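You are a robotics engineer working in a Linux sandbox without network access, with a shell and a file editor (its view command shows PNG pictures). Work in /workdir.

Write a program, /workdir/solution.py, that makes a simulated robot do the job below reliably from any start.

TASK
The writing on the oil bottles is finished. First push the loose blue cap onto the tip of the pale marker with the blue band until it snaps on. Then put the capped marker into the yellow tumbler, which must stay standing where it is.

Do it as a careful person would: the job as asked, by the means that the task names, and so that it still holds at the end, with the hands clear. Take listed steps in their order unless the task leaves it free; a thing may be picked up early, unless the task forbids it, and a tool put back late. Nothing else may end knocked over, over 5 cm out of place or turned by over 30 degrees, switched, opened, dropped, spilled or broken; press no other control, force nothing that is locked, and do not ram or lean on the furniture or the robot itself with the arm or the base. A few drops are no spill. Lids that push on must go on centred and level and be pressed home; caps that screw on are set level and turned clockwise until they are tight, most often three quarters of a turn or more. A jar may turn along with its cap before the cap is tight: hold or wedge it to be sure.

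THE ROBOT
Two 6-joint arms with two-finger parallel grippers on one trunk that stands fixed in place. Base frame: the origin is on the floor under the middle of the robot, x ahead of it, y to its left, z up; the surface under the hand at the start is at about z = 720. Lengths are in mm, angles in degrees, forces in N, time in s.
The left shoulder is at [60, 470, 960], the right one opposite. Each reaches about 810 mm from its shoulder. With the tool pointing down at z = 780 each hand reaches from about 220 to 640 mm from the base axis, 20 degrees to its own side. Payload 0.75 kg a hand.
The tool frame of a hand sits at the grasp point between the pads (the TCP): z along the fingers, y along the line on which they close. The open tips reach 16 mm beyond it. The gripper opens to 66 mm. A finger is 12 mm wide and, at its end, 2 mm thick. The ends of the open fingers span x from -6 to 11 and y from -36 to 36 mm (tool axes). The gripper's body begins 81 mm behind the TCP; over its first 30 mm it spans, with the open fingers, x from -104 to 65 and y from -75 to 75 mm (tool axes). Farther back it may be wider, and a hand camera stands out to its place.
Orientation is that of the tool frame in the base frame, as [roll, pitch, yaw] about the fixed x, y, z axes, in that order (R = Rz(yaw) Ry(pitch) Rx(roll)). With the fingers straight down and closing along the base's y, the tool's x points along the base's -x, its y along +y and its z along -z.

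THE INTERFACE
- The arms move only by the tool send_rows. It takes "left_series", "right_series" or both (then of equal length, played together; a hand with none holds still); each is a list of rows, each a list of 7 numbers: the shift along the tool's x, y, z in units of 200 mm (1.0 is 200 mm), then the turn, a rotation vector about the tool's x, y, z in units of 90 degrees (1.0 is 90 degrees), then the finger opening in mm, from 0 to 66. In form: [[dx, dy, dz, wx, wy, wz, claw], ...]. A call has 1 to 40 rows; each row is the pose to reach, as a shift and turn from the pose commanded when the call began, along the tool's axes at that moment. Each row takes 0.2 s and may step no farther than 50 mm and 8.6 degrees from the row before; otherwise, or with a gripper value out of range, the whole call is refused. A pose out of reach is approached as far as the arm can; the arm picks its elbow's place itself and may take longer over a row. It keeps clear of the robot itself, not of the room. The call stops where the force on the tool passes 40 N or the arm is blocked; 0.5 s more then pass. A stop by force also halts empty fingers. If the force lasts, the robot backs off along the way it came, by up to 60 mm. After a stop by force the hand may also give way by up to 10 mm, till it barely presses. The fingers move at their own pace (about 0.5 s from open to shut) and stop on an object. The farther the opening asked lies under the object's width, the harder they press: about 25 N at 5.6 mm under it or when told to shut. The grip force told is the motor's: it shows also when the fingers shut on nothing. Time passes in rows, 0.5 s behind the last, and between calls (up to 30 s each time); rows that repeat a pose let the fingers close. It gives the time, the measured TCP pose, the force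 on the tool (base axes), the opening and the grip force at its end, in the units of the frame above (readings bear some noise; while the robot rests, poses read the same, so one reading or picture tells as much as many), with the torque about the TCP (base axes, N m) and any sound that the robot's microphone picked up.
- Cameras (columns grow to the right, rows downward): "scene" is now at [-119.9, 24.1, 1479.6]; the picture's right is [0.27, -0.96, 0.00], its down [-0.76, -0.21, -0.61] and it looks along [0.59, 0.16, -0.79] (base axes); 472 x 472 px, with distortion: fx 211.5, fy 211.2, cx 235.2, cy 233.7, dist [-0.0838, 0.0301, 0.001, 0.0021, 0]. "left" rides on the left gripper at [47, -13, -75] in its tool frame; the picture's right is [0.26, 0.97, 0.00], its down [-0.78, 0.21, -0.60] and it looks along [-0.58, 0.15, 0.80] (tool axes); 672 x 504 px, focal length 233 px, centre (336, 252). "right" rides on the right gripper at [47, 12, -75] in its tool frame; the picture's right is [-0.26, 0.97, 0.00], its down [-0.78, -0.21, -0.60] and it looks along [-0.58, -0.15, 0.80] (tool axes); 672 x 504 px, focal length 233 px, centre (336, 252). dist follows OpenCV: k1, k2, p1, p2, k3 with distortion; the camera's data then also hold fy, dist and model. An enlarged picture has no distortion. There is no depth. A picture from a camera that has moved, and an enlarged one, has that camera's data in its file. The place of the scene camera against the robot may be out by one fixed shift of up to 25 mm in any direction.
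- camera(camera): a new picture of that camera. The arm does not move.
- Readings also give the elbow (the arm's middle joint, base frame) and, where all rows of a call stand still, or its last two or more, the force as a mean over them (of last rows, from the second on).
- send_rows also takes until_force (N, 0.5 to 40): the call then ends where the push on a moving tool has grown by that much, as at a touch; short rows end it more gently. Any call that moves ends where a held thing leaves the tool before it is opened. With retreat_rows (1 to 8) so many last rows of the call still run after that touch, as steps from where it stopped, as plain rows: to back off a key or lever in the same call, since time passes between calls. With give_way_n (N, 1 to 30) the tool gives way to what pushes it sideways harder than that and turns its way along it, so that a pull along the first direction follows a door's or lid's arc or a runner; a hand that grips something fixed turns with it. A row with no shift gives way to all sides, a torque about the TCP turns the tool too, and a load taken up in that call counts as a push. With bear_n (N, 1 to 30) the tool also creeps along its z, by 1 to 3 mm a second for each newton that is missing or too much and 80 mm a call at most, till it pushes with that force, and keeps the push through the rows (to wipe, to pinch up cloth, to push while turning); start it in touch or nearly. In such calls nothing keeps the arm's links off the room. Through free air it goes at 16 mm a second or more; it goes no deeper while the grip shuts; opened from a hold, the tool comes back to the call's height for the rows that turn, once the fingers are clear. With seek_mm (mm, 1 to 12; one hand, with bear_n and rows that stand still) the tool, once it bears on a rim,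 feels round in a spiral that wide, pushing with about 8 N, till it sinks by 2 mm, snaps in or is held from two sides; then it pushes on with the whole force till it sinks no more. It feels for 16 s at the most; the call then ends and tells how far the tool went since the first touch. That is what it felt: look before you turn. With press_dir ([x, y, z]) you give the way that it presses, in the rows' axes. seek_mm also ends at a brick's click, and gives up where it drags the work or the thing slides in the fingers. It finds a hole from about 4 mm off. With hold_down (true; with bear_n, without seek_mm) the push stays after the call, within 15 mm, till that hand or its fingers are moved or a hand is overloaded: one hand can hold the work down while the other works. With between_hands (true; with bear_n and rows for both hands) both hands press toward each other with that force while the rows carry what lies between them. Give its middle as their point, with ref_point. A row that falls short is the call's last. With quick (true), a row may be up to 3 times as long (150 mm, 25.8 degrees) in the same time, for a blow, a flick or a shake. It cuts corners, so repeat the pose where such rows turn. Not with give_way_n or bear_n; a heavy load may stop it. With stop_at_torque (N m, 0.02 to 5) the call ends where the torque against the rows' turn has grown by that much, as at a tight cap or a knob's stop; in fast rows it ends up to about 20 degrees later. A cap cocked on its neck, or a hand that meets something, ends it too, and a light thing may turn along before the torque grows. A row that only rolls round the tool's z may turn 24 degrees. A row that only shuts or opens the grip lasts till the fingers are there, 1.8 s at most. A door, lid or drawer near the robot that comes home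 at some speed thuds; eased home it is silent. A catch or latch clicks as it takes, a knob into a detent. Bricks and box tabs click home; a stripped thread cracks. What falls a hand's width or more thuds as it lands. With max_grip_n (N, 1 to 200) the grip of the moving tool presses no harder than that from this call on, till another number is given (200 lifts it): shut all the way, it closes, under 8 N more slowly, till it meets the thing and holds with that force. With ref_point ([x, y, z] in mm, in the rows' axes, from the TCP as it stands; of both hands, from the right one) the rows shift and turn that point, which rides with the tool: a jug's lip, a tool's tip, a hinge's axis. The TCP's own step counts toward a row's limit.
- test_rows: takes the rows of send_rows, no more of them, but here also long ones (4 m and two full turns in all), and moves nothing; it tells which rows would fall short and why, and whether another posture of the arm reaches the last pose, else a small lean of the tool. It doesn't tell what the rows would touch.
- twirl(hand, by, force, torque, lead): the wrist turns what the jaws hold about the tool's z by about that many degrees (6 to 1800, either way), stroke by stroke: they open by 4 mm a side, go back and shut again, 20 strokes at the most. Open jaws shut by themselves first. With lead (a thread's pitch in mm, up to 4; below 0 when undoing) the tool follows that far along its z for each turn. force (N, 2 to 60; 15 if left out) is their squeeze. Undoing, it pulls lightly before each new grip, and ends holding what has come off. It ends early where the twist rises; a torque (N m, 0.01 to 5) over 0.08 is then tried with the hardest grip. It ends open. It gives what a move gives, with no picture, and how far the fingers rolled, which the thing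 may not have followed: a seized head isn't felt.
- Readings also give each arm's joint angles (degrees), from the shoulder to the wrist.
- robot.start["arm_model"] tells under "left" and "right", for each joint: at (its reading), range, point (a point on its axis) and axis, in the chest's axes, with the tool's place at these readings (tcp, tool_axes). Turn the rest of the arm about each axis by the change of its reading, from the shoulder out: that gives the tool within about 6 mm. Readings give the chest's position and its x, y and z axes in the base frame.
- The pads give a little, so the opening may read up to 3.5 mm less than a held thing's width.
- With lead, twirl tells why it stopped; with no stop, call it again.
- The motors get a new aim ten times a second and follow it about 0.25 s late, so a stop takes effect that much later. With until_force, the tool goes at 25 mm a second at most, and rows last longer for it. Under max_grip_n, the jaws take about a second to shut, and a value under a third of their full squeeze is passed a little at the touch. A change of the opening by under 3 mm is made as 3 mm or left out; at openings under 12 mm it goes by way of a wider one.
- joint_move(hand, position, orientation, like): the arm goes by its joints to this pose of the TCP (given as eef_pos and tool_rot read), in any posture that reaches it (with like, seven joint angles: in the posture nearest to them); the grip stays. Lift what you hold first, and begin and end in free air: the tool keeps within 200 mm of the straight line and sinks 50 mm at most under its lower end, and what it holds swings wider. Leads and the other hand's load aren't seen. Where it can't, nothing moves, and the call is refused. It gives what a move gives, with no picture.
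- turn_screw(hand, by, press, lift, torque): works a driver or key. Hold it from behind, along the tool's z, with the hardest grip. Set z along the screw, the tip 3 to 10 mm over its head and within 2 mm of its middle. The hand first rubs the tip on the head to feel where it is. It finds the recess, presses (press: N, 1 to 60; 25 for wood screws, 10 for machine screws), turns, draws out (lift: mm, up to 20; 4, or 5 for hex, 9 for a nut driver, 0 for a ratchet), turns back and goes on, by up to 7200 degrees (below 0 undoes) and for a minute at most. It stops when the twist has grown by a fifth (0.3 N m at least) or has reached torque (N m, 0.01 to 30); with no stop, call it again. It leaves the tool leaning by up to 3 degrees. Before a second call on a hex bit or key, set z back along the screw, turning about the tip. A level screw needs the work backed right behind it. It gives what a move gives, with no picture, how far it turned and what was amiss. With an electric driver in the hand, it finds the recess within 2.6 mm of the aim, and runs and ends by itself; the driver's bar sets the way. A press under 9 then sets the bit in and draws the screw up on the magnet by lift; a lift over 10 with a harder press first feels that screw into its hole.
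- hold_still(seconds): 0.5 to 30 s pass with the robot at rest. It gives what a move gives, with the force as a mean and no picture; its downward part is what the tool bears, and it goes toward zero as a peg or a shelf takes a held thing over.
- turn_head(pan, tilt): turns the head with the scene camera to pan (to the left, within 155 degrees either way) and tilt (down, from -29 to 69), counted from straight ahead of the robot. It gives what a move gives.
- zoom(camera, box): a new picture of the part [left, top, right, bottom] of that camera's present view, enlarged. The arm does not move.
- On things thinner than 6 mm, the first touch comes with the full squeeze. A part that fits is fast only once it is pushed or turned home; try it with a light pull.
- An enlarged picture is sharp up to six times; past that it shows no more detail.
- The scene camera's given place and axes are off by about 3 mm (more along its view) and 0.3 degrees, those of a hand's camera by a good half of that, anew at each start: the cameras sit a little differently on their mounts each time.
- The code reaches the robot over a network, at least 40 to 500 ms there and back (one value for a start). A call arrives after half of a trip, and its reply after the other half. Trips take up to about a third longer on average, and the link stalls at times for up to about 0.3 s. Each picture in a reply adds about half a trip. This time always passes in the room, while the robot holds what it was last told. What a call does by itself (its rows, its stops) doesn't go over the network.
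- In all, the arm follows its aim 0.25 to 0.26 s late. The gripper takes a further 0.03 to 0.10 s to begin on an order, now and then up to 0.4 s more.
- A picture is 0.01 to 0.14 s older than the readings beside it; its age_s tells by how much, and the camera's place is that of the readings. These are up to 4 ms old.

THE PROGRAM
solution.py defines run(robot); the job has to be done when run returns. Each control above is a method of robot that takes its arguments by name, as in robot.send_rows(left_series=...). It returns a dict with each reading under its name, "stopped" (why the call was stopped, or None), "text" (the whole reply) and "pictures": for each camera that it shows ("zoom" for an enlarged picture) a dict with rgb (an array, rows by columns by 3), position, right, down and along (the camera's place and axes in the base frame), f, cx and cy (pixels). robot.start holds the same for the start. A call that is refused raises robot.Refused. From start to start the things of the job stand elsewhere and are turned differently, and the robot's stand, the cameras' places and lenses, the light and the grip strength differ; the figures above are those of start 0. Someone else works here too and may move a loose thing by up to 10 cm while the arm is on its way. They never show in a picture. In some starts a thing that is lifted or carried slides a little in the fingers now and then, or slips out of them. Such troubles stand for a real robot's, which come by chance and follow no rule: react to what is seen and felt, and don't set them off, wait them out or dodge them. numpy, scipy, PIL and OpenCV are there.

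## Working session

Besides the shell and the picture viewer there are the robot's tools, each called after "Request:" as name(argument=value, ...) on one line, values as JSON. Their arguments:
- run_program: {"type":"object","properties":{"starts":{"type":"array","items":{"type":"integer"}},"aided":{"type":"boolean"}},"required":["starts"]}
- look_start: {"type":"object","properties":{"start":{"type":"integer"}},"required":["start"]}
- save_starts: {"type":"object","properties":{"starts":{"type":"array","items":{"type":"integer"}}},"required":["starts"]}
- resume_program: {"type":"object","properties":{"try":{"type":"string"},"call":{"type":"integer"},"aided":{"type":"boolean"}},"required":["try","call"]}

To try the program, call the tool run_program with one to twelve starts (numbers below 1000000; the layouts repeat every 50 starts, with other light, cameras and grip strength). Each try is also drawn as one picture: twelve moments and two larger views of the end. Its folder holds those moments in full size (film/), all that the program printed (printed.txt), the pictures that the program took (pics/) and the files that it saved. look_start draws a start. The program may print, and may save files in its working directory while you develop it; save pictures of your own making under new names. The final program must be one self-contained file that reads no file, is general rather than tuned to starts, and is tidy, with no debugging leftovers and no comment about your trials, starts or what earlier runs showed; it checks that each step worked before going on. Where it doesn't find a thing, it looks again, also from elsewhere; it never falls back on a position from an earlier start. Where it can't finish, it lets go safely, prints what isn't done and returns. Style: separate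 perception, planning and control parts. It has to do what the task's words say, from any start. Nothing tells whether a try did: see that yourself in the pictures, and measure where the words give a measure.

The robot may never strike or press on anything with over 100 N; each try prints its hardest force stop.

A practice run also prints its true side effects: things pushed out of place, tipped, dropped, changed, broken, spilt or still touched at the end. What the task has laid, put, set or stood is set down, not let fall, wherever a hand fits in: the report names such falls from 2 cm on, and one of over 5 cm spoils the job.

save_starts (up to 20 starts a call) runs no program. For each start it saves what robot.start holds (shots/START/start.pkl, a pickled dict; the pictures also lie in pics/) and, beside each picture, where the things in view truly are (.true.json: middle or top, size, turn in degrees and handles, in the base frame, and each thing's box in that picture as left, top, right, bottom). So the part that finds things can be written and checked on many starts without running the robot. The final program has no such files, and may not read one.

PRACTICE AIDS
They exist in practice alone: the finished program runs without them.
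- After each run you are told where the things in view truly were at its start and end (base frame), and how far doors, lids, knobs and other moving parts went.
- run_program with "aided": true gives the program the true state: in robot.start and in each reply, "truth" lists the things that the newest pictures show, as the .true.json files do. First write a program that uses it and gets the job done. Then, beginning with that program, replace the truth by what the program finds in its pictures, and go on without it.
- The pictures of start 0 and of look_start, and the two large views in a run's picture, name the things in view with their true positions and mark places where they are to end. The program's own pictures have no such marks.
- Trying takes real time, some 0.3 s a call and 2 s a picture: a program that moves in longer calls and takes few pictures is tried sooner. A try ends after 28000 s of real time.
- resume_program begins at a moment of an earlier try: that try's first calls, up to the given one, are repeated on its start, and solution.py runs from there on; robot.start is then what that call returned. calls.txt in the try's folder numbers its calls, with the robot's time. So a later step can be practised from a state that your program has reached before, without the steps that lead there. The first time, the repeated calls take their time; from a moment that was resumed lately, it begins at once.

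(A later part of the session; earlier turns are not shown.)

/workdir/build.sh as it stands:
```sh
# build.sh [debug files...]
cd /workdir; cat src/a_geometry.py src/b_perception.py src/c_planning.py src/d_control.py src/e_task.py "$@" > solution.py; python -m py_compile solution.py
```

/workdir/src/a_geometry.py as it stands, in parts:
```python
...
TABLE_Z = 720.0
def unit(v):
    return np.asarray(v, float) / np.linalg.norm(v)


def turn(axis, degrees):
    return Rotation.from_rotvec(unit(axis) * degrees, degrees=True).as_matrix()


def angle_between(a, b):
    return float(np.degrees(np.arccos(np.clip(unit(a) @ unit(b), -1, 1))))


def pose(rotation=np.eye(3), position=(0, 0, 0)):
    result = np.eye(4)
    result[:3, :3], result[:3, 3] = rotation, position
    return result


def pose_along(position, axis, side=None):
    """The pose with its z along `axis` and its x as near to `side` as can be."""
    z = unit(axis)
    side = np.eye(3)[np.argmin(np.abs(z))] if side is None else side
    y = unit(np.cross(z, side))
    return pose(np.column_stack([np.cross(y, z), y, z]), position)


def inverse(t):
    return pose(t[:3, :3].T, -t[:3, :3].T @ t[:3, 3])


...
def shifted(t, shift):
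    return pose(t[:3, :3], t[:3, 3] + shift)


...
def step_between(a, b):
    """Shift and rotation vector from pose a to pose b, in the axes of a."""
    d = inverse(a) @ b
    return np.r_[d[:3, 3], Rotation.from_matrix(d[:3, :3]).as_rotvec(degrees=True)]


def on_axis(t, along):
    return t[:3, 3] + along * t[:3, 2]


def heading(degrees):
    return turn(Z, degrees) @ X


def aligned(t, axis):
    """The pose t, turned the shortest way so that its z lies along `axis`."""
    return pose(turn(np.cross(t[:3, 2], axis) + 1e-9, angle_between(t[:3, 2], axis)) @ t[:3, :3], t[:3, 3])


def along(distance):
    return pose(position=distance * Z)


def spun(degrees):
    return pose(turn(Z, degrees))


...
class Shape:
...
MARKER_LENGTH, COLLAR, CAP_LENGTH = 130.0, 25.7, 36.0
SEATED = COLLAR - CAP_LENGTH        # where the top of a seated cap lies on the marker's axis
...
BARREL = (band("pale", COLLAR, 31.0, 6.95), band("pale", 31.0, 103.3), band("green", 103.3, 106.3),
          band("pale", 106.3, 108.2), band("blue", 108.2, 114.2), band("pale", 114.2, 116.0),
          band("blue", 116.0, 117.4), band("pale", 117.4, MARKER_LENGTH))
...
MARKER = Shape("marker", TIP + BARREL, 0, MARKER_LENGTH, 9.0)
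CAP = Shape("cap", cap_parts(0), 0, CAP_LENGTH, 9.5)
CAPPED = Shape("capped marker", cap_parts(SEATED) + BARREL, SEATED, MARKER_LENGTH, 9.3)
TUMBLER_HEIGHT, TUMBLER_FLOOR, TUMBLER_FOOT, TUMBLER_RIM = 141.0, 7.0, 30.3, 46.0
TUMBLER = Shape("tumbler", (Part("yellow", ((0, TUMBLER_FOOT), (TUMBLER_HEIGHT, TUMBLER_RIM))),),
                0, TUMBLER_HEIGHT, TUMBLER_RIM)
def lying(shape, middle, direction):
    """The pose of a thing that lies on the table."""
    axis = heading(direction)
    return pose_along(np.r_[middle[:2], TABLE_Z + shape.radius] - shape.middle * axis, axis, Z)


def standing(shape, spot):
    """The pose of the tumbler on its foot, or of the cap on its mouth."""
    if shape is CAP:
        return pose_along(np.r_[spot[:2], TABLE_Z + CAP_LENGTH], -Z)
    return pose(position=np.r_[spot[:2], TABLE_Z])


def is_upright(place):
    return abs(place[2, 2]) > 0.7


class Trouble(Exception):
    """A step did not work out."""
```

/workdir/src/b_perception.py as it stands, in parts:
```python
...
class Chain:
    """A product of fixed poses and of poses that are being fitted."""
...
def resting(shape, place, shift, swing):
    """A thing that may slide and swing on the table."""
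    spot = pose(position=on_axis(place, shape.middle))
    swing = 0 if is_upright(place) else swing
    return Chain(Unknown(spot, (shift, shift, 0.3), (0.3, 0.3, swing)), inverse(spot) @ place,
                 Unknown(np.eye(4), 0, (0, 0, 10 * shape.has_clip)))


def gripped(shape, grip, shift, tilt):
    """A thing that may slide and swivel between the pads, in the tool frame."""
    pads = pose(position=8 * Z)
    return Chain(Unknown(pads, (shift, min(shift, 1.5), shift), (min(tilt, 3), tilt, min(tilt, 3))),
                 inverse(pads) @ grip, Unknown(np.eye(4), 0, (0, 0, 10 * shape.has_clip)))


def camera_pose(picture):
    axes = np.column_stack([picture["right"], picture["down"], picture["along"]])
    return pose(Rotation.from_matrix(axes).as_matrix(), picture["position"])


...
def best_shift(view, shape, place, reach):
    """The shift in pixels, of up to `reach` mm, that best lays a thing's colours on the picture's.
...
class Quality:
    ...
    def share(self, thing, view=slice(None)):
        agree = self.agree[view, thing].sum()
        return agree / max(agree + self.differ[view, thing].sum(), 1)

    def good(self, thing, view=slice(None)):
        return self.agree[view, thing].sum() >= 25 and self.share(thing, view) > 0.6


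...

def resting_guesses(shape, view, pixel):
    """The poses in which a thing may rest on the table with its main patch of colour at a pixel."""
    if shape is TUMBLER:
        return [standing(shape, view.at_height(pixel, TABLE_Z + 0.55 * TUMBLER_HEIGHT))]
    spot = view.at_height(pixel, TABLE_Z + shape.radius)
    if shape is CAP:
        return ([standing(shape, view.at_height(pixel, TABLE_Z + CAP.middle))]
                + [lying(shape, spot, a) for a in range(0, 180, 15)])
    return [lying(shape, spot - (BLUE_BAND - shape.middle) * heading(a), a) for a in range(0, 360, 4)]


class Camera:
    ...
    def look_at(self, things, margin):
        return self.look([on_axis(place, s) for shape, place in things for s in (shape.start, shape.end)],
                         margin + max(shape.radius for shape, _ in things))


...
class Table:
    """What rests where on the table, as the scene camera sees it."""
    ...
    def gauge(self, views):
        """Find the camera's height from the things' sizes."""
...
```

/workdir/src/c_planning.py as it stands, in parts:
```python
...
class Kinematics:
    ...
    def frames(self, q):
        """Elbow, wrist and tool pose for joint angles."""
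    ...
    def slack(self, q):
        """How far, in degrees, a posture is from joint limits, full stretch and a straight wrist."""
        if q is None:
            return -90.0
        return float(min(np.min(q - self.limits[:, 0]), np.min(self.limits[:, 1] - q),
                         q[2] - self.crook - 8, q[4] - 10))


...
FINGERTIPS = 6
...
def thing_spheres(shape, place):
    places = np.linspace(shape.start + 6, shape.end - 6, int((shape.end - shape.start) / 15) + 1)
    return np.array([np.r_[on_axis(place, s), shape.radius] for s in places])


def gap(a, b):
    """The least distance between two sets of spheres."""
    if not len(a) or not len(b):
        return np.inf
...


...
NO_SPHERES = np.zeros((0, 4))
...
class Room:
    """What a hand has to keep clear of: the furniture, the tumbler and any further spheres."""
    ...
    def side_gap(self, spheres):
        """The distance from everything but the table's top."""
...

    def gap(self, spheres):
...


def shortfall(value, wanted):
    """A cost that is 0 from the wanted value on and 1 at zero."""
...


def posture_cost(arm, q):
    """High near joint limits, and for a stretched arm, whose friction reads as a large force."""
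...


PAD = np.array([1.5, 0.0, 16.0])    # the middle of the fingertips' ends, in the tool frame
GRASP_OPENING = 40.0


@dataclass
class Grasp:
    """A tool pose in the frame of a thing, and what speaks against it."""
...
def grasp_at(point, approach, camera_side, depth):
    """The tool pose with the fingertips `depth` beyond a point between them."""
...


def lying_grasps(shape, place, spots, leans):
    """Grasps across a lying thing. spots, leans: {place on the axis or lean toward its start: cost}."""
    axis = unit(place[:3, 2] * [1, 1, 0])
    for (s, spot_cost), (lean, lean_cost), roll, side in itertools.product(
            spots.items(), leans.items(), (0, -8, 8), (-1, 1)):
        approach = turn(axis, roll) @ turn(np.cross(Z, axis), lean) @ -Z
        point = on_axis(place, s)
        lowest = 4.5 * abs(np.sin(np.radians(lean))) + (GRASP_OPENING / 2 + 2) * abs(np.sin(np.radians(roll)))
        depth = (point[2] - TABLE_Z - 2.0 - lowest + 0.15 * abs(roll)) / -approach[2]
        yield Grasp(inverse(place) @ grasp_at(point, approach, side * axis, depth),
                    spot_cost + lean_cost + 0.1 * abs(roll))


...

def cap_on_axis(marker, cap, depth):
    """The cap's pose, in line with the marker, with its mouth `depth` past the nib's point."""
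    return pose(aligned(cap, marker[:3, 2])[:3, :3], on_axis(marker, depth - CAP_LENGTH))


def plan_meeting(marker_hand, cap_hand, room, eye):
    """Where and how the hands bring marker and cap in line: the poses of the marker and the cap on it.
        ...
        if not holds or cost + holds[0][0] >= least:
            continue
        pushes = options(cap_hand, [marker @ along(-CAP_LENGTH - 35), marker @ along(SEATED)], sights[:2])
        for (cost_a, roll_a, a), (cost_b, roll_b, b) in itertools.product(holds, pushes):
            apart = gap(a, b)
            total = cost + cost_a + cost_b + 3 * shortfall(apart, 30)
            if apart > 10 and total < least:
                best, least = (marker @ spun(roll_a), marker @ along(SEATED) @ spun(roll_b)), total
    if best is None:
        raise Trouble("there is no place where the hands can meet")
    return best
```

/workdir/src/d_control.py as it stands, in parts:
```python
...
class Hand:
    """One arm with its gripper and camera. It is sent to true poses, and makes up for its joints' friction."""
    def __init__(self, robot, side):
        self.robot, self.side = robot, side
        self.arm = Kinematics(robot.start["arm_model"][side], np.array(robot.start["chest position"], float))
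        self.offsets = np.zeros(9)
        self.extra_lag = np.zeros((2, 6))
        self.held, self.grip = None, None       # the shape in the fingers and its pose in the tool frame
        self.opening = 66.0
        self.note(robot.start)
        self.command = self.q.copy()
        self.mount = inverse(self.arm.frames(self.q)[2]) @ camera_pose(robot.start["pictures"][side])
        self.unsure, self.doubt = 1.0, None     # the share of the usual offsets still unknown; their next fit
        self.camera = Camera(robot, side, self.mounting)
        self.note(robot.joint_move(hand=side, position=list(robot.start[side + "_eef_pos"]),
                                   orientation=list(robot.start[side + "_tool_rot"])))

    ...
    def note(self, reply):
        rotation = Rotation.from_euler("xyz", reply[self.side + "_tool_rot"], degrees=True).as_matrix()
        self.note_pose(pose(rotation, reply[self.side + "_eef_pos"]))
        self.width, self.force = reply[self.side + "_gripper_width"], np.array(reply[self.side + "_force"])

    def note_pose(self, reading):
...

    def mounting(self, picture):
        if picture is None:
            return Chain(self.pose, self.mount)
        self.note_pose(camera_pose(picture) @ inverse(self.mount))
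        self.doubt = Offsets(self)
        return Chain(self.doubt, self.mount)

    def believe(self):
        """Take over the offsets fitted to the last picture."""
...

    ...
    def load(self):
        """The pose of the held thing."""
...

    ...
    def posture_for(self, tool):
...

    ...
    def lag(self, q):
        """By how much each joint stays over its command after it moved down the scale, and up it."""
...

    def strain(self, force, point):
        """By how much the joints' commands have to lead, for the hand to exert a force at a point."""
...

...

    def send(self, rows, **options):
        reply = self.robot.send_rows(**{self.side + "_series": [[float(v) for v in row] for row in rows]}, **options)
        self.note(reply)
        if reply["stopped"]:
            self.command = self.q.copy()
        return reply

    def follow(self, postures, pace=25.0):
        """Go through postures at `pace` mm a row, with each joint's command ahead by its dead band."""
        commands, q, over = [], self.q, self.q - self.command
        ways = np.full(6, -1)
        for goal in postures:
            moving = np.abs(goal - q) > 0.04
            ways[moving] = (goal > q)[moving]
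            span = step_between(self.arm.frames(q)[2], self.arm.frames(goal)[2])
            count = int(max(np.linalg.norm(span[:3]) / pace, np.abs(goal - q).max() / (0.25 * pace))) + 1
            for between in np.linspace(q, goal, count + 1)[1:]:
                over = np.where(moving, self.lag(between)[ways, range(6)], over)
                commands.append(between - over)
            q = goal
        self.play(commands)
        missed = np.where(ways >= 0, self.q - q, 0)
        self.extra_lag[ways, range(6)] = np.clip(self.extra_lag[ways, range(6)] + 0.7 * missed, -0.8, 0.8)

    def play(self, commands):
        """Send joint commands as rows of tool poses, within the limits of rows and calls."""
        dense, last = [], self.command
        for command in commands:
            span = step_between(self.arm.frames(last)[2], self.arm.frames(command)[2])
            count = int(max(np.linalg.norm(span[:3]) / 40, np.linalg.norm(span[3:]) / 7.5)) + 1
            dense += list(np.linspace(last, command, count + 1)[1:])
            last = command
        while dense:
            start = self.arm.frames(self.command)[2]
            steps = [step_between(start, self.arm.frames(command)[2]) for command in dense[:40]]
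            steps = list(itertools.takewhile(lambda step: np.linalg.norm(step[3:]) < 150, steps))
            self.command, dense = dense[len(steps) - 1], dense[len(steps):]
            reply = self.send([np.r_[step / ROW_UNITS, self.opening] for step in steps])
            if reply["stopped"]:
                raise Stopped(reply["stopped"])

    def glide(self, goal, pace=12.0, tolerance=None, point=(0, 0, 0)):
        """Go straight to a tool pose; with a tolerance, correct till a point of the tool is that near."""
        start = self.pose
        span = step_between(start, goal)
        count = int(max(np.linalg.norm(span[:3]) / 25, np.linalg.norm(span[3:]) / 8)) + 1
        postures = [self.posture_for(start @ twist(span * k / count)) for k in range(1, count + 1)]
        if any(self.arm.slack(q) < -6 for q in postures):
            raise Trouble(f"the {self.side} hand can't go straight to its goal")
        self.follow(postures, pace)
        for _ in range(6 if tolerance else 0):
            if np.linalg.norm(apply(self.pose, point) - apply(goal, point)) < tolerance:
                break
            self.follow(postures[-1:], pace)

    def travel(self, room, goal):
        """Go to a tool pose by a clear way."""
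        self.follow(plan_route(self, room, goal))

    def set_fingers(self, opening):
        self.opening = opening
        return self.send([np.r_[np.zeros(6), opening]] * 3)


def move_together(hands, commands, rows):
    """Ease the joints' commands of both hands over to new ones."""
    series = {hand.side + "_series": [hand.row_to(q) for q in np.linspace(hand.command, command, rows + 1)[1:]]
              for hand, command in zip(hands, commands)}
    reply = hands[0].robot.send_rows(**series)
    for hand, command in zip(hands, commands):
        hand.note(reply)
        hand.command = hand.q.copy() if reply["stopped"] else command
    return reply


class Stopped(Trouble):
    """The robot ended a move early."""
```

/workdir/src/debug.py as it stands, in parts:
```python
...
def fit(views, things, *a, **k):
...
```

```bash
cd /workdir && python - <<'EOF'
# ---------------- geometry
p='src/a_geometry.py';s=open(p).read()
s=s.replace('''CAP = Shape("cap"''','''BODY = Shape("marker's body", BARREL, COLLAR, MARKER_LENGTH, 9.0)
CAP = Shape("cap"''')
open(p,'w').write(s)

# ---------------- planning
p='src/c_planning.py';s=open(p).read()
a=s.index('def lying_grasps');b=s.index('def cap_on_axis')
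s=s[:a]+'''def lying_grasps(place, spots, leans):
    """Grasps across a lying thing. spots, leans: {place on the axis or lean toward its start: cost}."""
    axis = unit(place[:3, 2] * [1, 1, 0])
    for (s, spot_cost), (lean, lean_cost), roll, side in itertools.product(
            spots.items(), leans.items(), (0, -8, 8), (-1, 1)):
        approach = turn(axis, roll) @ turn(np.cross(Z, axis), lean) @ -Z
        point = on_axis(place, s)
        lowest = 4.5 * abs(np.sin(np.radians(lean))) + (GRASP_OPENING / 2 + 2) * abs(np.sin(np.radians(roll)))
        depth = (point[2] - TABLE_Z - 2.5 - lowest + 0.15 * abs(roll)) / -approach[2]
        yield Grasp(inverse(place) @ grasp_at(point, approach, side * axis, depth),
                    spot_cost + lean_cost + 0.1 * abs(roll))


def upright_cap_grasps(place, leans):
    """Grasps of a standing cap's upper end, with the pads beside the clip."""
    point = on_axis(place, CAP.middle) + 8 * Z
    for direction, (lean, lean_cost) in itertools.product(range(0, 360, 10), leans.items()):
        side = heading(direction)
        closing = np.cross(Z, side)
        yield Grasp(inverse(place) @ grasp_at(point, turn(closing, lean) @ -Z, side, 11),
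                    lean_cost + 3 * (closing @ place[:3, 0]) ** 2)


def grasps_to_use(shape, place):
    """The grasps from which a thing can be used: capped, put on, or stood in the tumbler."""
    if shape is MARKER:
        return lying_grasps(place, {s: ((s - 68) / 35) ** 2 for s in range(58, 99, 10)},
                            {a: ((a - 10) / 35) ** 2 for a in (-30, -15, 0, 15, 30)})
    if shape is CAPPED:
        return lying_grasps(place, {112: 0}, {45: 0, 38: 0.6})
    if not is_upright(place):
        return lying_grasps(place, {13: 0}, {45: 0, 35: 0.3, 20: 1})
    if place[2, 2] > 0:
        return []
    return upright_cap_grasps(place, {a: (a / 25) ** 2 for a in (0, -15, 15, -30, 30)})


def grasps_to_move(shape, place):
    """The grasps that only serve to take a thing to a better place."""
    if is_upright(place):
        leans = (-45, 45) if place[2, 2] > 0 else (0, -20, 20, -40, 40)
        return upright_cap_grasps(place, {a: abs(a) / 45 for a in leans})
    spots = [CAP.middle] if shape is CAP else range(40, 121, 20)
    return lying_grasps(place, {s: abs(s - shape.middle) / 60 for s in spots},
                        {a: abs(a) / 45 for a in (-42, -20, 0, 20, 42)})


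def backed_off(tool):
    """Where a hand is just before it takes a thing at a tool pose, or just after."""
    return shifted(tool @ along(-24), 8 * Z)


def table_cost(hand, room, tool, limit=np.inf):
    """What speaks against a hand going down to the table at a tool pose."""
    cost = 0.0
    for stage in (tool, backed_off(tool)):
        q = hand.posture_for(stage)
        cost += posture_cost(hand.arm, q) / 2
        if cost >= limit:
            return np.inf
        spheres = hand.spheres(q, GRASP_OPENING, load=False)
        clear = min(room.side_gap(spheres), room.gap(spheres[FINGERTIPS:]) + 10)
        cost += 6 * shortfall(clear, 35) if clear > 9 else np.inf
    return cost


def choose_grasp(hand, room, place, grasps):
    """The best of some grasps for a hand, with its whole cost, or (None, inf)."""
    best, least = None, np.inf
    for grasp in sorted(grasps, key=lambda g: g.cost):
        cost = grasp.cost + table_cost(hand, room, place @ grasp.tool, least - grasp.cost)
        if cost < least:
            best, least = grasp, cost
    return best, least


def air_cost(hand, room, tool, least_gap, wanted_gap, load=True):
    """What speaks against a hand being at a tool pose in the air."""
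    q = hand.posture_for(tool)
    cost = posture_cost(hand.arm, q)
    if np.isinf(cost):
        return cost
    clear = room.gap(hand.spheres(q, load=load))
    return cost + 4 * shortfall(clear, wanted_gap) if clear > least_gap else np.inf


def cheapest(options, lack):
    """The choice of the cheapest (cost, choice) option."""
    cost, choice = min(options, key=lambda option: option[0], default=(np.inf, None))
    if np.isinf(cost):
        raise Trouble(lack)
    return choice


def plan_lookout(hand, room, tool):
    """A tool pose well above a grasp, from which the hand's camera sees the place."""
    options = []
    for upright, distance in itertools.product((1, 0.5, 0), (170, 130, 210)):
        lookout = aligned(tool, (1 - upright) * tool[:3, 2] - upright * Z) @ along(-distance)
        options.append((air_cost(hand, room, lookout, 25, 60) + 0.3 * (1 - upright) + abs(distance - 170) / 200,
                        lookout))
    return cheapest(options, f"the {hand.side} hand has no place to look from")


def plan_wait(hand, room, spots):
    """Where a hand waits out of the way: at its own side if empty, else low over the table."""
    if not hand.held:
        spot = hand.arm.shoulder * [1, 0.8, 1] + [250, 0, 50]
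        return pose_along(spot, -Z, hand.arm.shoulder - spot)
    middle = on_axis(hand.load, hand.held.middle)
    shifts = [np.r_[spot, TABLE_Z + height] - middle for spot in spots for height in (70, 130, 200)]
    return cheapest([(air_cost(hand, room, shifted(hand.pose, shift), 20, 70) + np.linalg.norm(shift) / 300,
                      shifted(hand.pose, shift)) for shift in shifts], f"the {hand.side} hand can't make way")


def plan_rest(hand, taker, room, spots):
    """Where a hand puts down what it holds, so that `taker` gets a good grasp of it: the thing's pose."""
    shape, approach = hand.held, hand.grip[2, :3]       # the tool's z in the thing's frame
    upward = spun(180 - np.degrees(np.arctan2(approach[1], approach[0])))
    places = [lying(shape, spot, a) @ upward for spot in spots for a in range(0, 360, 30)]
    if shape is CAP:
        places += [standing(shape, spot) @ spun(a) for spot in spots for a in range(0, 360, 45)]
    options = []
    for place in places:
        tool = place @ inverse(hand.grip)
        clear = room.side_gap(thing_spheres(shape, place))
        if clear > 20:
            away = np.linalg.norm(tool[:3, 3] - hand.pose[:3, 3]) / 400 + angle_between(tool[:3, 0], hand.pose[:3, 0]) / 200
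            options.append((table_cost(hand, room, tool) + 3 * shortfall(clear, 60) + away, place))
    best, least = None, np.inf
    for cost, place in sorted(options, key=lambda option: option[0]):
        if cost >= least:
            break
        cost += min(choose_grasp(taker, room, place, grasps_to_use(shape, place))[1], 30)
        if cost < least:
            best, least = place, cost
    return cheapest([(least, best)], f"there is no place to put the {shape.name} down")


def plan_stow(hand, room):
    """How a hand stands the capped marker in the tumbler, cap down: its pose against the tumbler's foot."""
    foot, options = room.tumbler[:3, 3], []
    for tilt, way, roll in itertools.product((12, 0), range(0, 360, 45), range(0, 360, 15)):
        if tilt == 0 and way:
            continue
        axis = turn(np.cross(Z, heading(way)), tilt) @ Z
        tip = (TUMBLER_FLOOR + 4 + 0.15 * tilt) * Z - 0.4 * tilt * heading(way)
        place = pose_along(tip, axis, heading(roll)) @ along(-SEATED)
        tool = shifted(place, foot) @ inverse(hand.grip)
        cost = 0.3 * (tilt == 0) + air_cost(hand, room, tool, 10, 30, load=False)
        if np.isfinite(cost):
            above = hand.posture_for(shifted(tool, OVER_RIM * Z))
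            cost += posture_cost(hand.arm, above)
            cost += np.abs(above - hand.q)[3:].sum() / 600 if np.isfinite(cost) else 0
        options.append((cost, place))
    return cheapest(options, "the hand can't stand the marker in the tumbler from this grasp")


def plan_route(hand, room, goal):
    """Postures by which a hand gets to a tool pose by its joints, as clear of the room as can be."""
    end = hand.posture_for(goal)
    if hand.arm.slack(end) < 0:
        raise Trouble(f"the {hand.side} hand can't reach its goal")
    ends = [(hand.spheres(q), room.gap(hand.spheres(q))) for q in (hand.q, end)]

    def lack(q):
        """By how much a posture is too near to something; the ends of the way may be nearer than its middle."""
        spheres = hand.spheres(q)
        wanted = min([35] + [clear + 0.2 * np.abs(spheres - there).max() - 2 for there, clear in ends])
        return max(1 - room.gap(spheres) / wanted, 0) if wanted > 1 else 0

    options = []
    ways = ((0, 0), (50, 0), (100, 0), (60, 60), (150, 0), (120, 100), (200, 60))   # up, and back
    for first, last in sorted(itertools.product(ways, ways), key=lambda pair: sum(map(sum, pair))):
        vias = [hand.posture_for(shifted(tool, up * Z + back * unit((hand.arm.shoulder - tool[:3, 3]) * [1, 1, 0])))
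                for tool, (up, back) in ((hand.pose, first), (goal, last)) if up]
        if all(hand.arm.slack(q) > 0 for q in vias):
            route = [hand.q] + vias + [end]
            worst = max(lack(q) for a, b in zip(route, route[1:])
                        for q in np.linspace(a, b, int(np.abs(b - a).max() / 3) + 2))
            options.append((worst if worst < 0.6 else np.inf, route[1:]))
            if worst == 0:
                break
    return cheapest(options, f"there is no clear way for the {hand.side} hand")


'''+s[b:]
s=s.replace('''GRASP_OPENING = 40.0
''','''GRASP_OPENING = 40.0
OVER_RIM = TUMBLER_HEIGHT + 18      # a lift that takes the marker's lower end well over the tumbler's rim
''')
s=s.replace('''    if best is None:
        raise Trouble("there is no place where the hands can meet")
    return best
''','''    return cheapest([(least, best)], "there is no place where the hands can meet")
''')
open(p,'w').write(s)

# ---------------- control
p='src/d_control.py';s=open(p).read()
s=s.replace('''        self.unsure, self.doubt = 1.0, None     # the share of the usual offsets still unknown; their next fit
''','''        self.unsure, self.doubt = 1.0, None     # the share of the usual offsets still unknown; their next fit
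        self.heard = ""
''')
s=s.replace('''        self.width, self.force = reply[self.side + "_gripper_width"], np.array(reply[self.side + "_force"])
''','''        self.width = reply[self.side + "_gripper_width"]
''')
s=s.replace('''        self.note_pose(camera_pose(picture) @ inverse(self.mount))
        self.doubt''','''        if self.doubt is None:
            self.mount = inverse(self.arm.frames(self.q)[2]) @ camera_pose(picture)
        self.note_pose(camera_pose(picture) @ inverse(self.mount))
        self.doubt''')
a=s.index('    def send(self, rows');b=s.index('    def follow(')
s=s[:a]+'''    def at_ease(self, q):
        """The command that leaves the joints' friction unloaded at a posture, so that they don't creep."""
        return q - self.lag(q).mean(axis=0)

'''+s[b:]
s=s.replace('''        self.play(commands)
''','''        self.play(commands + [commands[-1], commands[-1], self.at_ease(q)])
''')
a=s.index('        while dense:');b=s.index('    def glide(')
s=s[:a]+'''        while dense:
            rows = list(itertools.takewhile(lambda row: np.linalg.norm(row[3:6]) < 1.6, map(self.row_to, dense[:40])))
            reply = self.robot.send_rows(**{self.side + "_series": rows})
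            self.note(reply)
            if reply["stopped"]:
                self.command = self.q.copy()
                raise Trouble(f"the {self.side} hand was stopped: {reply['stopped']}")
            self.command, dense = dense[len(rows) - 1], dense[len(rows):]

'''+s[b:]
s=s.replace('range(6 if tolerance else 0)','range(3 if tolerance else 0)')
a=s.index('    def set_fingers');b=s.index('def move_together')
s=s[:a]+'''    def set_fingers(self, opening):
        self.opening = opening
        self.play([self.at_ease(self.q)] * 4)


'''+s[b:]
s=s[:s.index('\n\nclass Stopped')]
s=s.replace('''        self.heard = ""
''','')
s+='''

class Press:
    """Two hands that bear against each other along the marker's axis, both staying in line."""

    def __init__(self, marker_hand, cap_hand):
        self.hands = marker_hand, cap_hand
        axis, point = marker_hand.load[:3, 2], on_axis(marker_hand.load, COLLAR)
        self.rest = [hand.at_ease(hand.q) for hand in self.hands]
        self.strain = [marker_hand.strain(-axis, point), cap_hand.strain(axis, point)]
        self.sounds = ""

    @property
    def depth(self):
        """How far the cap's mouth is past the nib's point, if nothing has slid in the fingers."""
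        marker_hand, cap_hand = self.hands
        return on_axis(inverse(marker_hand.load) @ cap_hand.load, CAP_LENGTH)[2]

    def bear(self, force):
        """Push with a force, or pull with one below zero; tells whether the robot went through with it."""
        reply = move_together(self.hands, [rest + force * strain for rest, strain in zip(self.rest, self.strain)], 3)
        self.sounds += reply.get("heard", "")
        print('   F', force, 'depth %.1f' % self.depth, on_axis(inverse(self.hands[0].load) @ self.hands[1].load, CAP_LENGTH)[:2], reply['left_force'], reply['right_force'])
        return not reply["stopped"]
'''
open(p,'w').write(s)
EOF
cat > src/e_task.py <<'EOF'


# ======================================================================================
# The job
# ======================================================================================

class Job:
    """The left hand takes the marker and the right hand the cap; the left hand stows the capped marker."""

    def __init__(self, robot):
        self.robot, self.table = robot, Table(robot)
        self.hands = self.left, self.right = Hand(robot, "left"), Hand(robot, "right")
        self.spots = None       # places that are known to be on the table's free part
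        self.capped = self.released = False

    # ---- knowing where things are

    def survey(self):
        """Find all that isn't in a hand."""
        held = [hand.held for hand in self.hands]
        shapes = [shape for shape in ([TUMBLER, CAPPED] if self.capped else [TUMBLER, MARKER, CAP]) if shape not in held]
        views = self.table.search(*[(shape,) for shape in shapes])
        for shape in shapes:
            if shape not in self.table.places:
                raise Trouble(f"the {shape.name} is not to be seen")
        if self.spots is None:
            self.table.gauge(views)
            ends = [on_axis(self.table.places[shape], shape.middle)[:2] for shape in (MARKER, CAP)]
            self.spots = [spot + [x, 0] for spot in np.linspace(*ends, 4) for x in (-45, 0, 45)]
        print('survey', {s.name: on_axis(p, s.middle) for s, p in self.table.places.items()})

    def confirm(self, *shapes):
        for shape in shapes:
            before = self.table.places[shape]
            if not self.table.confirm(shape) or np.linalg.norm(step_between(before, self.table.places[shape])[:3]) > 8:
                raise Trouble(f"the {shape.name} is not where it was")

    def sight(self, hand, shapes, search):
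        """Set a hand's offsets right by things on the table, the first of which has to be seen."""
        things = [(shape, self.table.places[shape]) for shape in shapes]
        view = hand.camera.look_at(things, search)
        chains = [(shape, resting(shape, place, 1.5, 1.5)) for shape, place in things]
        if not fit([view], chains, search=search).good(0):
            raise Trouble(f"the {hand.side} hand doesn't see the {shapes[0].name}")
        hand.believe()
        self.table.places[shapes[0]] = chains[0][1].pose
        print('  offsets', hand.side, hand.offsets)

    def check_grip(self, hand):
        """See how the thing lies in a hand."""
        if not 12 < hand.width < 26:
            raise Trouble(f"the {hand.side} hand doesn't hold the {hand.held.name}")
        view = hand.camera.look_at([(hand.held, hand.load)], 25)
        view.camera = Chain(hand.pose, hand.mount)
        grip = find_grip(view, hand.held, hand.pose, hand.grip)
        if grip is None:
            raise Trouble(f"the {hand.held.name} is not seen in the {hand.side} hand")
        print('  grip', hand.side, step_between(hand.grip, grip), grip[:3, 3], grip[:3, 2] * 57.3, hand.width)
        hand.grip = grip

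    def watch(self, hands, search, shapes=None, resting_shapes=()):
        """Fit hands, what they hold and things on the table to the pictures of their cameras and the scene's."""
        shapes = shapes or [hand.held for hand in hands]
        things = [(shape, hand.load) for shape, hand in zip(shapes, hands)]
        things += [(shape, self.table.places[shape]) for shape in resting_shapes]
        views = [owner.camera.look_at(things, search + 5) for owner in (*hands, self.table)]
        grips = [gripped(hand.held, hand.grip, 1.5, 2) for hand in hands]
        chains = [(shape, Chain(hand.doubt, grip)) for shape, hand, grip in zip(shapes, hands, grips)]
        chains += [(shape, resting(shape, self.table.places[shape], 2, 0)) for shape in resting_shapes]
        quality = fit(views, chains, search=search)
        for number, (shape, _) in enumerate(chains):
            if not quality.good(number):
                raise Trouble(f"the {shape.name} is not seen where it should be")
        for hand, grip in zip(hands, grips):
            hand.believe()
            print('  ', hand.side, 'grip step', step_between(hand.grip, grip.pose), 'offsets', hand.offsets)
            hand.grip = grip.pose
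        self.table.places.update((shape, chain.pose) for shape, chain in chains[len(hands):])
        if len(hands) == 2:
            rel = inverse(self.left.load) @ self.right.load
            print('  mouth', on_axis(rel, CAP_LENGTH), 'tilt', rel[:2, 2] * 57.3)

    # ---- getting about

    def room(self, *aside, spheres=NO_SPHERES):
        """The room with the things on the table, but for those set aside, and with further spheres."""
        things = [thing_spheres(shape, place) for shape, place in self.table.places.items()
                  if shape not in aside + (TUMBLER,)]
        return Room(self.table.places[TUMBLER], np.vstack([spheres] + things))

    def other(self, hand):
        return self.right if hand is self.left else self.left

    def travel(self, hand, goal, *aside):
        other = self.other(hand)
        hand.follow(plan_route(hand, self.room(*aside, spheres=other.spheres(other.q)), goal))

    def make_way(self, hand, tools):
        """Have the other hand step aside if it is near to some tool poses of this one."""
        other = self.other(hand)
        needed = np.vstack([hand.spheres(q) for q in [hand.q] + [hand.posture_for(tool) for tool in tools]])
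        if gap(needed, other.spheres(other.q)) < (25 if other.held else 80):
            self.travel(other, plan_wait(other, self.room(spheres=needed), self.spots))

    # ---- taking and putting down

    def pick(self, hand, shape, grasp):
        def tool():
            return self.table.places[shape] @ grasp.tool

        lookout = plan_lookout(hand, self.room(shape), tool())
        self.make_way(hand, [lookout, tool()])
        hand.opening = GRASP_OPENING
        self.travel(hand, lookout)
        self.confirm(shape, TUMBLER)
        self.sight(hand, [shape] + [other for other in self.table.places if other is not shape], 45 * hand.unsure ** 0.5)
        self.travel(hand, backed_off(tool()), shape)
        self.sight(hand, [shape], 12)
        hand.glide(tool() @ along(-5), tolerance=1.3)
        hand.glide(tool(), pace=5)
        print('  at', step_between(tool(), hand.pose), hand.width)
        lifted = shifted(backed_off(tool()), 12 * Z)
        hand.set_fingers(0)
        hand.held, hand.grip = shape, centred(inverse(hand.pose) @ self.table.places.pop(shape))
        hand.glide(lifted)
        self.check_grip(hand)

    def put_down(self, hand, taker):
        shape = hand.held
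        place = plan_rest(hand, taker, self.room(), self.spots)
        self.make_way(hand, [place @ inverse(hand.grip)])
        self.travel(hand, shifted(place, 30 * Z) @ inverse(hand.grip))
        self.check_grip(hand)
        self.watch([hand], 8)
        hand.glide(shifted(place, 3 * Z) @ inverse(hand.grip), pace=6)
        hand.set_fingers(GRASP_OPENING)
        hand.held, self.table.places[shape] = None, place
        hand.glide(shifted(backed_off(hand.pose), 25 * Z))

    def fetch(self, hand, shape):
        """Take a thing so that it can be used; if it lies badly for that, move it first."""
        place = self.table.places[shape]
        grasp, cost = choose_grasp(hand, self.room(shape), place, grasps_to_use(shape, place))
        print('fetch', shape.name, 'cost %.1f' % cost)
        self.pick(hand, shape, grasp)

    # ---- the two steps

    def line_up(self):
        left, right = self.hands
        marker, cap = plan_meeting(left, right, self.room(), self.table.camera.whole["position"])
        self.make_way(left, [marker @ inverse(left.grip)])
        self.travel(left, marker @ inverse(left.grip))
        self.travel(right, cap_on_axis(marker, cap, -40) @ inverse(right.grip))
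        for hand in self.hands:
            self.check_grip(hand)
        for search, depth in ((20, -8), (6, COLLAR - 4)):
            self.watch(self.hands, search)
            right.glide(cap_on_axis(left.load, right.load, depth) @ inverse(right.grip), pace=5, tolerance=1.0,
                        point=on_axis(right.grip, CAP_LENGTH))

    def push_home(self):
        """Push harder and harder till the cap snaps, then try it with a light pull; tells whether it holds."""
        press = Press(*self.hands)
        for force in range(4, 31, 2):
            if not press.bear(force) or "snap" in press.sounds or press.depth > COLLAR + 10:
                break
        press.bear(2)
        seated = press.depth
        press.bear(-4)
        holds = press.depth > seated - 2.5
        press.bear(0)
        return holds

    def put_cap_on(self):
        left, right = self.hands
        self.line_up()
        holds = self.push_home()
        self.watch(self.hands, 4, shapes=[BODY, CAP])
        if not holds:
            raise Trouble("the cap did not snap on")
        clip = (inverse(left.load) @ right.load)[:2, 0]
        right.set_fingers(GRASP_OPENING)
        self.capped, right.held, left.held = True, None, CAPPED
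        left.grip = left.grip @ spun(np.degrees(np.arctan2(clip[1], clip[0])))
        right.glide(shifted(right.pose, -45 * left.load[:3, 2]))
        self.travel(right, plan_wait(right, self.room(), self.spots))

    def stow(self):
        hand = self.left
        self.confirm(TUMBLER)
        place = plan_stow(hand, self.room())

        def tool(lift):
            return shifted(place, self.table.places[TUMBLER][:3, 3] + lift * Z) @ inverse(hand.grip)

        self.travel(hand, tool(OVER_RIM))
        self.check_grip(hand)
        for search, lift in ((15, 75), (4, 0)):
            self.watch([hand], search, resting_shapes=[TUMBLER])
            if lift:
                hand.glide(tool(OVER_RIM - 8))
            hand.glide(tool(lift), pace=10)
        hand.set_fingers(30)
        hand.held, self.released = None, True
        hand.glide(shifted(hand.pose @ along(-45), 25 * Z), pace=8)
        self.travel(hand, plan_wait(hand, self.room(), self.spots))

    def go_on(self):
        self.survey()
        self.fetch(self.left, MARKER)
        self.fetch(self.right, CAP)
        self.put_cap_on()
        self.put_down(self.left, self.left)
        self.fetch(self.left, CAPPED)
        self.stow()


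def run(robot):
    Job(robot).go_on()
EOF
python - <<'EOF'
p='/workdir/src/b_perception.py';s=open(p).read()
s=s.replace('''def resting_guesses(''','''def centred(grip):
    """A thing's pose in the tool frame, after the closing pads have brought its axis into their middle."""
    return pose(aligned(grip, grip[:3, 2] * [1, 0, 1])[:3, :3], grip[:3, 3] * [1, 0, 1])


def find_grip(view, shape, tool, before):
    """How a thing lies in the fingers, where it may have slid and swivelled since `before`; or None."""
    pads = pose(position=8 * Z)
    changes = sorted(itertools.product((0, -12, 12, -25, 25, -40, 40, -60, 60), (0, -7, 7, -15, 15)),
                     key=lambda change: abs(change[0]) / 2 + abs(change[1]))
    guesses = [pads @ pose(turn(Y, swivel)) @ inverse(pads) @ before @ along(slide) for swivel, slide in changes]

    def likely():
        yield guesses[0]
        yield from sorted(guesses[1:], key=lambda guess: -best_shift(view, shape, tool @ guess, 4)[1])[:4]

    best, most = None, 0.0
    for guess in likely():
        chain = gripped(shape, guess, 4, 8)
        quality = fit([view], [(shape, Chain(tool, chain))], search=8)
        if quality.good(0) and quality.share(0) > most:
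            best, most = chain.pose, quality.share(0)
        if most > 0.75:
            break
    return best


def resting_guesses(''')
open(p,'w').write(s)
p='/workdir/src/d_control.py';s=open(p).read()
a=s.index('    def travel(');b=s.index('    def set_fingers')
s=s[:a]+s[b:]
open(p,'w').write(s)
EOF
cat > tmp/e12.py <<'EOF'
exec(open('/workdir/dev.py').read())
import time
class Fake:
    def joint_move(s,**k): return s.start
for s in range(20):
    r=Fake();r.start=pickle.load(open(f'/workdir/shots/{s}/start.pkl','rb'))
    T={o['name']:np.array(o['centre']) for o in json.load(open(f'/workdir/shots/{s}/pics/000_scene.true.json'))['things']}
    L,R=Hand(r,'left'),Hand(r,'right')
    room=Room(standing(TUMBLER,T['yellow tumbler']))
    mk=lying(MARKER,T['blue marker'],88);cap=pose_along(T['blue marker cap']+[0,0,18],-Z,-Y)
    spots=[p+[x,0] for p in np.linspace(T['blue marker'][:2],T['blue marker cap'][:2],4) for x in (-45,0,45)]
    t=time.time()
    g,c=choose_grasp(L,room,mk,grasps_to_use(MARKER,mk));g2,c2=choose_grasp(R,room,cap,grasps_to_use(CAP,cap))
    tool=mk@g.tool;lo=plan_lookout(L,room,tool);L.q=L.posture_for(lo);plan_route(L,room,backed_off(tool))
    print(s,(T['yellow tumbler']-T['blue marker'])[:2],'mk %.1f'%c,'s=%.0f'%g.tool[2,3],'cap %.1f'%c2,end=' ')
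    L.q=L.posture_for(backed_off(tool));R.q=R.posture_for(cap@g2.tool);L.held,L.grip,R.held,R.grip=MARKER,inverse(g.tool),CAP,inverse(g2.tool);L.width=R.width=18
    m,k=plan_meeting(L,R,room,r.start['pictures']['scene']['position'])
    n=len(plan_route(L,room,m@inverse(L.grip)));L.q=L.posture_for(m@inverse(L.grip));L.held=CAPPED
    pl=plan_rest(L,L,room,spots);g3,c3=choose_grasp(L,room,pl,grasps_to_use(CAPPED,pl))
    print(n,'rest',on_axis(pl,60)[:2]-T['blue marker'][:2],pl[:2,2].round(1),'%.1f'%c3,end=' ')
    L.grip=inverse(g3.tool);L.q=L.posture_for(shifted(backed_off(pl@g3.tool),12*Z))
    st=plan_stow(L,room);tl=shifted(st,room.tumbler[:3,3])@inverse(L.grip)
    rt=plan_route(L,room,shifted(tl,OVER_RIM*Z))
    print('stow',tl[:3,2].round(1),L.q.round(),rt[-1].round(),len(rt),'gap %.0f'%room.gap(L.spheres(L.posture_for(tl),load=False)),'%.1fs'%(time.time()-t))
EOF
python tmp/e12.py; bash build.sh src/debug.py
```

```text
0 [ 34. 172.] mk 0.0 s=69 cap 0.0 1 rest [ -52.93 -119.87] [0.5 0.9] 0.1 stow [ 0.5 -0.  -0.8] [-45.  48.  83. -59.  53. 115.] [-46.  -3. 108.  29.  55. 121.] 2 gap 17 2.8s
1 [ 49. 175.] mk 0.0 s=69 cap 0.0 1 rest [ -53.   -119.85] [0. 1.] 0.0 stow [ 0.4  0.4 -0.8] [-42.  36. 110. -91.  31. 129.] [-38.  11.  90.  34.  77.  90.] 2 gap 17 2.7s
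2 [-30. 187.] mk 0.0 s=69 cap 0.0 1 rest [  37.   -119.85] [0. 1.] 0.0 stow [ 0.5 -0.  -0.8] [-39.  40. 102. -81.  34. 121.] [-46. -21. 125.  29.  55. 121.] 2 gap 17 2.6s
3 [ 10. 178.] mk 0.0 s=69 cap 0.0 1 rest [ -52.93 -119.87] [0.5 0.9] 0.0 stow [ 0.4  0.4 -0.8] [-40.  44.  93. -61.  53. 123.] [-47.  -1. 106.  34.  79.  81.] 2 gap 17 2.7s
4 [117.  85.] mk 0.2 s=59 cap 0.0 1 rest [-45.     0.15] [0. 1.] 0.0 stow [ 0.5 -0.  -0.8] [-33.  33. 119. -90.  36. 138.] [-42.  27.  66.  24.  64. 132.] 3 gap 17 2.5s
5 [ 37. 181.] mk 0.0 s=69 cap 0.0 1 rest [ -52.93 -119.87] [0.5 0.9] 0.1 stow [ 0.5 -0.  -0.8] [-45.  48.  83. -59.  53. 115.] [-45.  -4. 109.  28.  54. 123.] 2 gap 17 2.6s
6 [ 97. -29.] mk 0.7 s=95 cap 0.0 2 rest [0.   0.15] [0. 1.] 0.0 stow [ 0.5 -0.2 -0.8] [-30.  37. 110. -80.  39. 129.] [-49.  38.  47.  17.  66. 142.] 2 gap 14 2.5s
7 [ 56. 132.] mk 0.1 s=66 cap 0.0 1 rest [-45.07   0.13] [-0.5  0.9] 1.0 stow [ 0.5 -0.1 -0.8] [ -45.   28.  132. -144.   28.  152.] [-41.   9.  92.  21.  52. 137.] 3 gap 17 3.1s
8 [87. 68.] mk 0.9 s=54 cap 1.0 1 rest [ -4.07 -59.87] [-0.5  0.9] inf Traceback (most recent call last):
  File "/workdir/tmp/e12.py", line 21, in <module>
    L.grip=inverse(g3.tool);L.q=L.posture_for(shifted(backed_off(pl@g3.tool),12*Z))
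                   ^^^^^^^
AttributeError: 'NoneType' object has no attribute 'tool'
```

```bash
cd /workdir && cat > tmp/e13.py <<'EOF'
exec(open('/workdir/dev.py').read())
class Fake:
    def joint_move(s,**k): return s.start
s=8
r=Fake();r.start=pickle.load(open(f'/workdir/shots/{s}/start.pkl','rb'))
T={o['name']:np.array(o['centre']) for o in json.load(open(f'/workdir/shots/{s}/pics/000_scene.true.json'))['things']}
print(T)
L,R=Hand(r,'left'),Hand(r,'right');print(L.arm.limits)
room=Room(standing(TUMBLER,T['yellow tumbler']))
spots=[p+[x,0] for p in np.linspace(T['blue marker'][:2],T['blue marker cap'][:2],4) for x in (-45,0,45)]
mk=lying(MARKER,T['blue marker'],88)
g,c=choose_grasp(L,room,mk,grasps_to_use(MARKER,mk));print((mk@g.tool)[:3,:3])
for sp in spots:
    print(sp,[ '%4.1f'%choose_grasp(L,room,lying(CAPPED,sp,a),grasps_to_use(CAPPED,lying(CAPPED,sp,a)))[1] for a in range(0,360,30)])
for sp in spots:
    print(sp,[ '%4.1f'%table_cost(L,room,lying(CAPPED,sp,a)@g.tool) for a in range(0,360,30)])
EOF
python tmp/e13.py
```

```text
{'blue marker': array([302., 109., 729.]), 'yellow tumbler': array([389., 177., 791.]), 'blue marker cap': array([290., -71., 738.])}
[[-175.  175.]
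 [-104.   70.]
 [   2.  178.]
 [-175.  175.]
 [   0.  126.]
 [-175.  175.]]
[[ 0.03  1.    0.01]
 [ 0.97 -0.03  0.26]
 [ 0.26 -0.   -0.97]]
[257. 109.] [' inf', ' inf', ' inf', ' inf', ' inf', ' inf', ' inf', ' inf', ' inf', ' inf', ' inf', ' inf']
[302. 109.] [' inf', ' inf', ' inf', ' inf', ' inf', ' inf', ' inf', ' inf', ' inf', ' inf', ' inf', ' inf']
[347. 109.] [' inf', ' inf', ' inf', ' inf', ' inf', ' inf', ' inf', ' inf', ' 3.9', ' inf', ' inf', ' inf']
[253.  49.] [' inf', ' inf', ' inf', ' inf', ' inf', ' inf', ' inf', ' inf', ' inf', ' inf', ' inf', ' inf']
[298.  49.] [' inf', ' inf', ' inf', ' inf', ' inf', ' inf', ' inf', ' inf', ' inf', ' inf', ' inf', ' inf']
[343.  49.] [' inf', ' inf', ' inf', ' inf', ' inf', ' inf', ' inf', ' inf', ' inf', ' inf', ' inf', ' inf']
[249. -11.] [' inf', ' 2.1', ' inf', ' inf', ' inf', ' inf', ' inf', ' inf', ' inf', ' inf', ' inf', ' inf']
[294. -11.] [' inf', ' inf', ' inf', ' inf', ' inf', ' inf', ' inf', ' inf', ' inf', ' inf', ' inf', ' inf']
[339. -11.] [' inf', ' inf', ' inf', ' inf', ' inf', ' inf', ' inf', ' inf', ' inf', ' inf', ' inf', ' inf']
[245. -71.] [' inf', ' 2.0', ' 0.7', ' inf', ' inf', ' inf', ' inf', ' inf', ' inf', ' inf', ' inf', ' inf']
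[290. -71.] [' inf', ' 3.5', ' 1.9', ' 2.0', ' inf', ' inf', ' inf', ' inf', ' inf', ' inf', ' inf', ' inf']
[335. -71.] [' inf', ' inf', ' 1.6', ' 3.3', ' 7.6', ' inf', ' inf', ' inf', ' inf', ' inf', ' inf', ' inf']
[257. 109.] [' inf', ' inf', ' inf', ' inf', ' inf', ' inf', ' inf', ' inf', ' inf', ' inf', ' inf', ' inf']
[302. 109.] [' inf', ' inf', ' 2.7', ' 0.3', ' inf', ' inf', ' inf', ' inf', ' inf', ' inf', ' inf', ' inf']
[347. 109.] [' inf', ' inf', ' inf', ' inf', ' inf', ' inf', ' inf', ' inf', ' inf', ' inf', ' inf', ' inf']
[253.  49.] [' inf', ' inf', ' inf', ' inf', ' inf', ' 0.6', ' 0.2', ' inf', ' inf', ' inf', ' inf', ' inf']
[298.  49.] [' inf', ' inf', ' 4.1', ' 0.7', ' 0.2', ' 0.2', ' 2.4', ' inf', ' inf', ' 3.9', ' inf', ' inf']
[343.  49.] [' inf', ' 3.4', ' 0.1', ' 0.5', ' 0.9', ' 2.1', ' inf', ' inf', ' inf', ' inf', ' inf', ' inf']
[249. -11.] [' inf', ' inf', ' inf', ' inf', ' inf', ' 2.1', ' 0.8', ' 1.4', ' inf', ' inf', ' inf', ' inf']
[294. -11.] [' inf', ' inf', ' 7.0', ' 5.0', ' inf', ' 2.8', ' 0.7', ' 0.1', ' 4.5', ' 1.4', ' inf', ' inf']
[339. -11.] [' inf', ' 5.6', ' 3.3', ' inf', ' inf', ' inf', ' 3.3', ' 0.5', ' inf', ' inf', ' inf', ' 5.1']
[245. -71.] [' inf', ' inf', ' inf', ' inf', ' inf', ' inf', ' inf', ' 3.1', ' inf', ' inf', ' inf', ' inf']
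[290. -71.] [' inf', ' inf', ' inf', ' inf', ' inf', ' inf', ' inf', ' 2.4', ' 0.3', ' 2.6', ' inf', ' inf']
[335. -71.] [' inf', ' inf', ' inf', ' inf', ' inf', ' inf', ' inf', ' inf', ' 1.6', ' 0.4', ' inf', ' inf']
```

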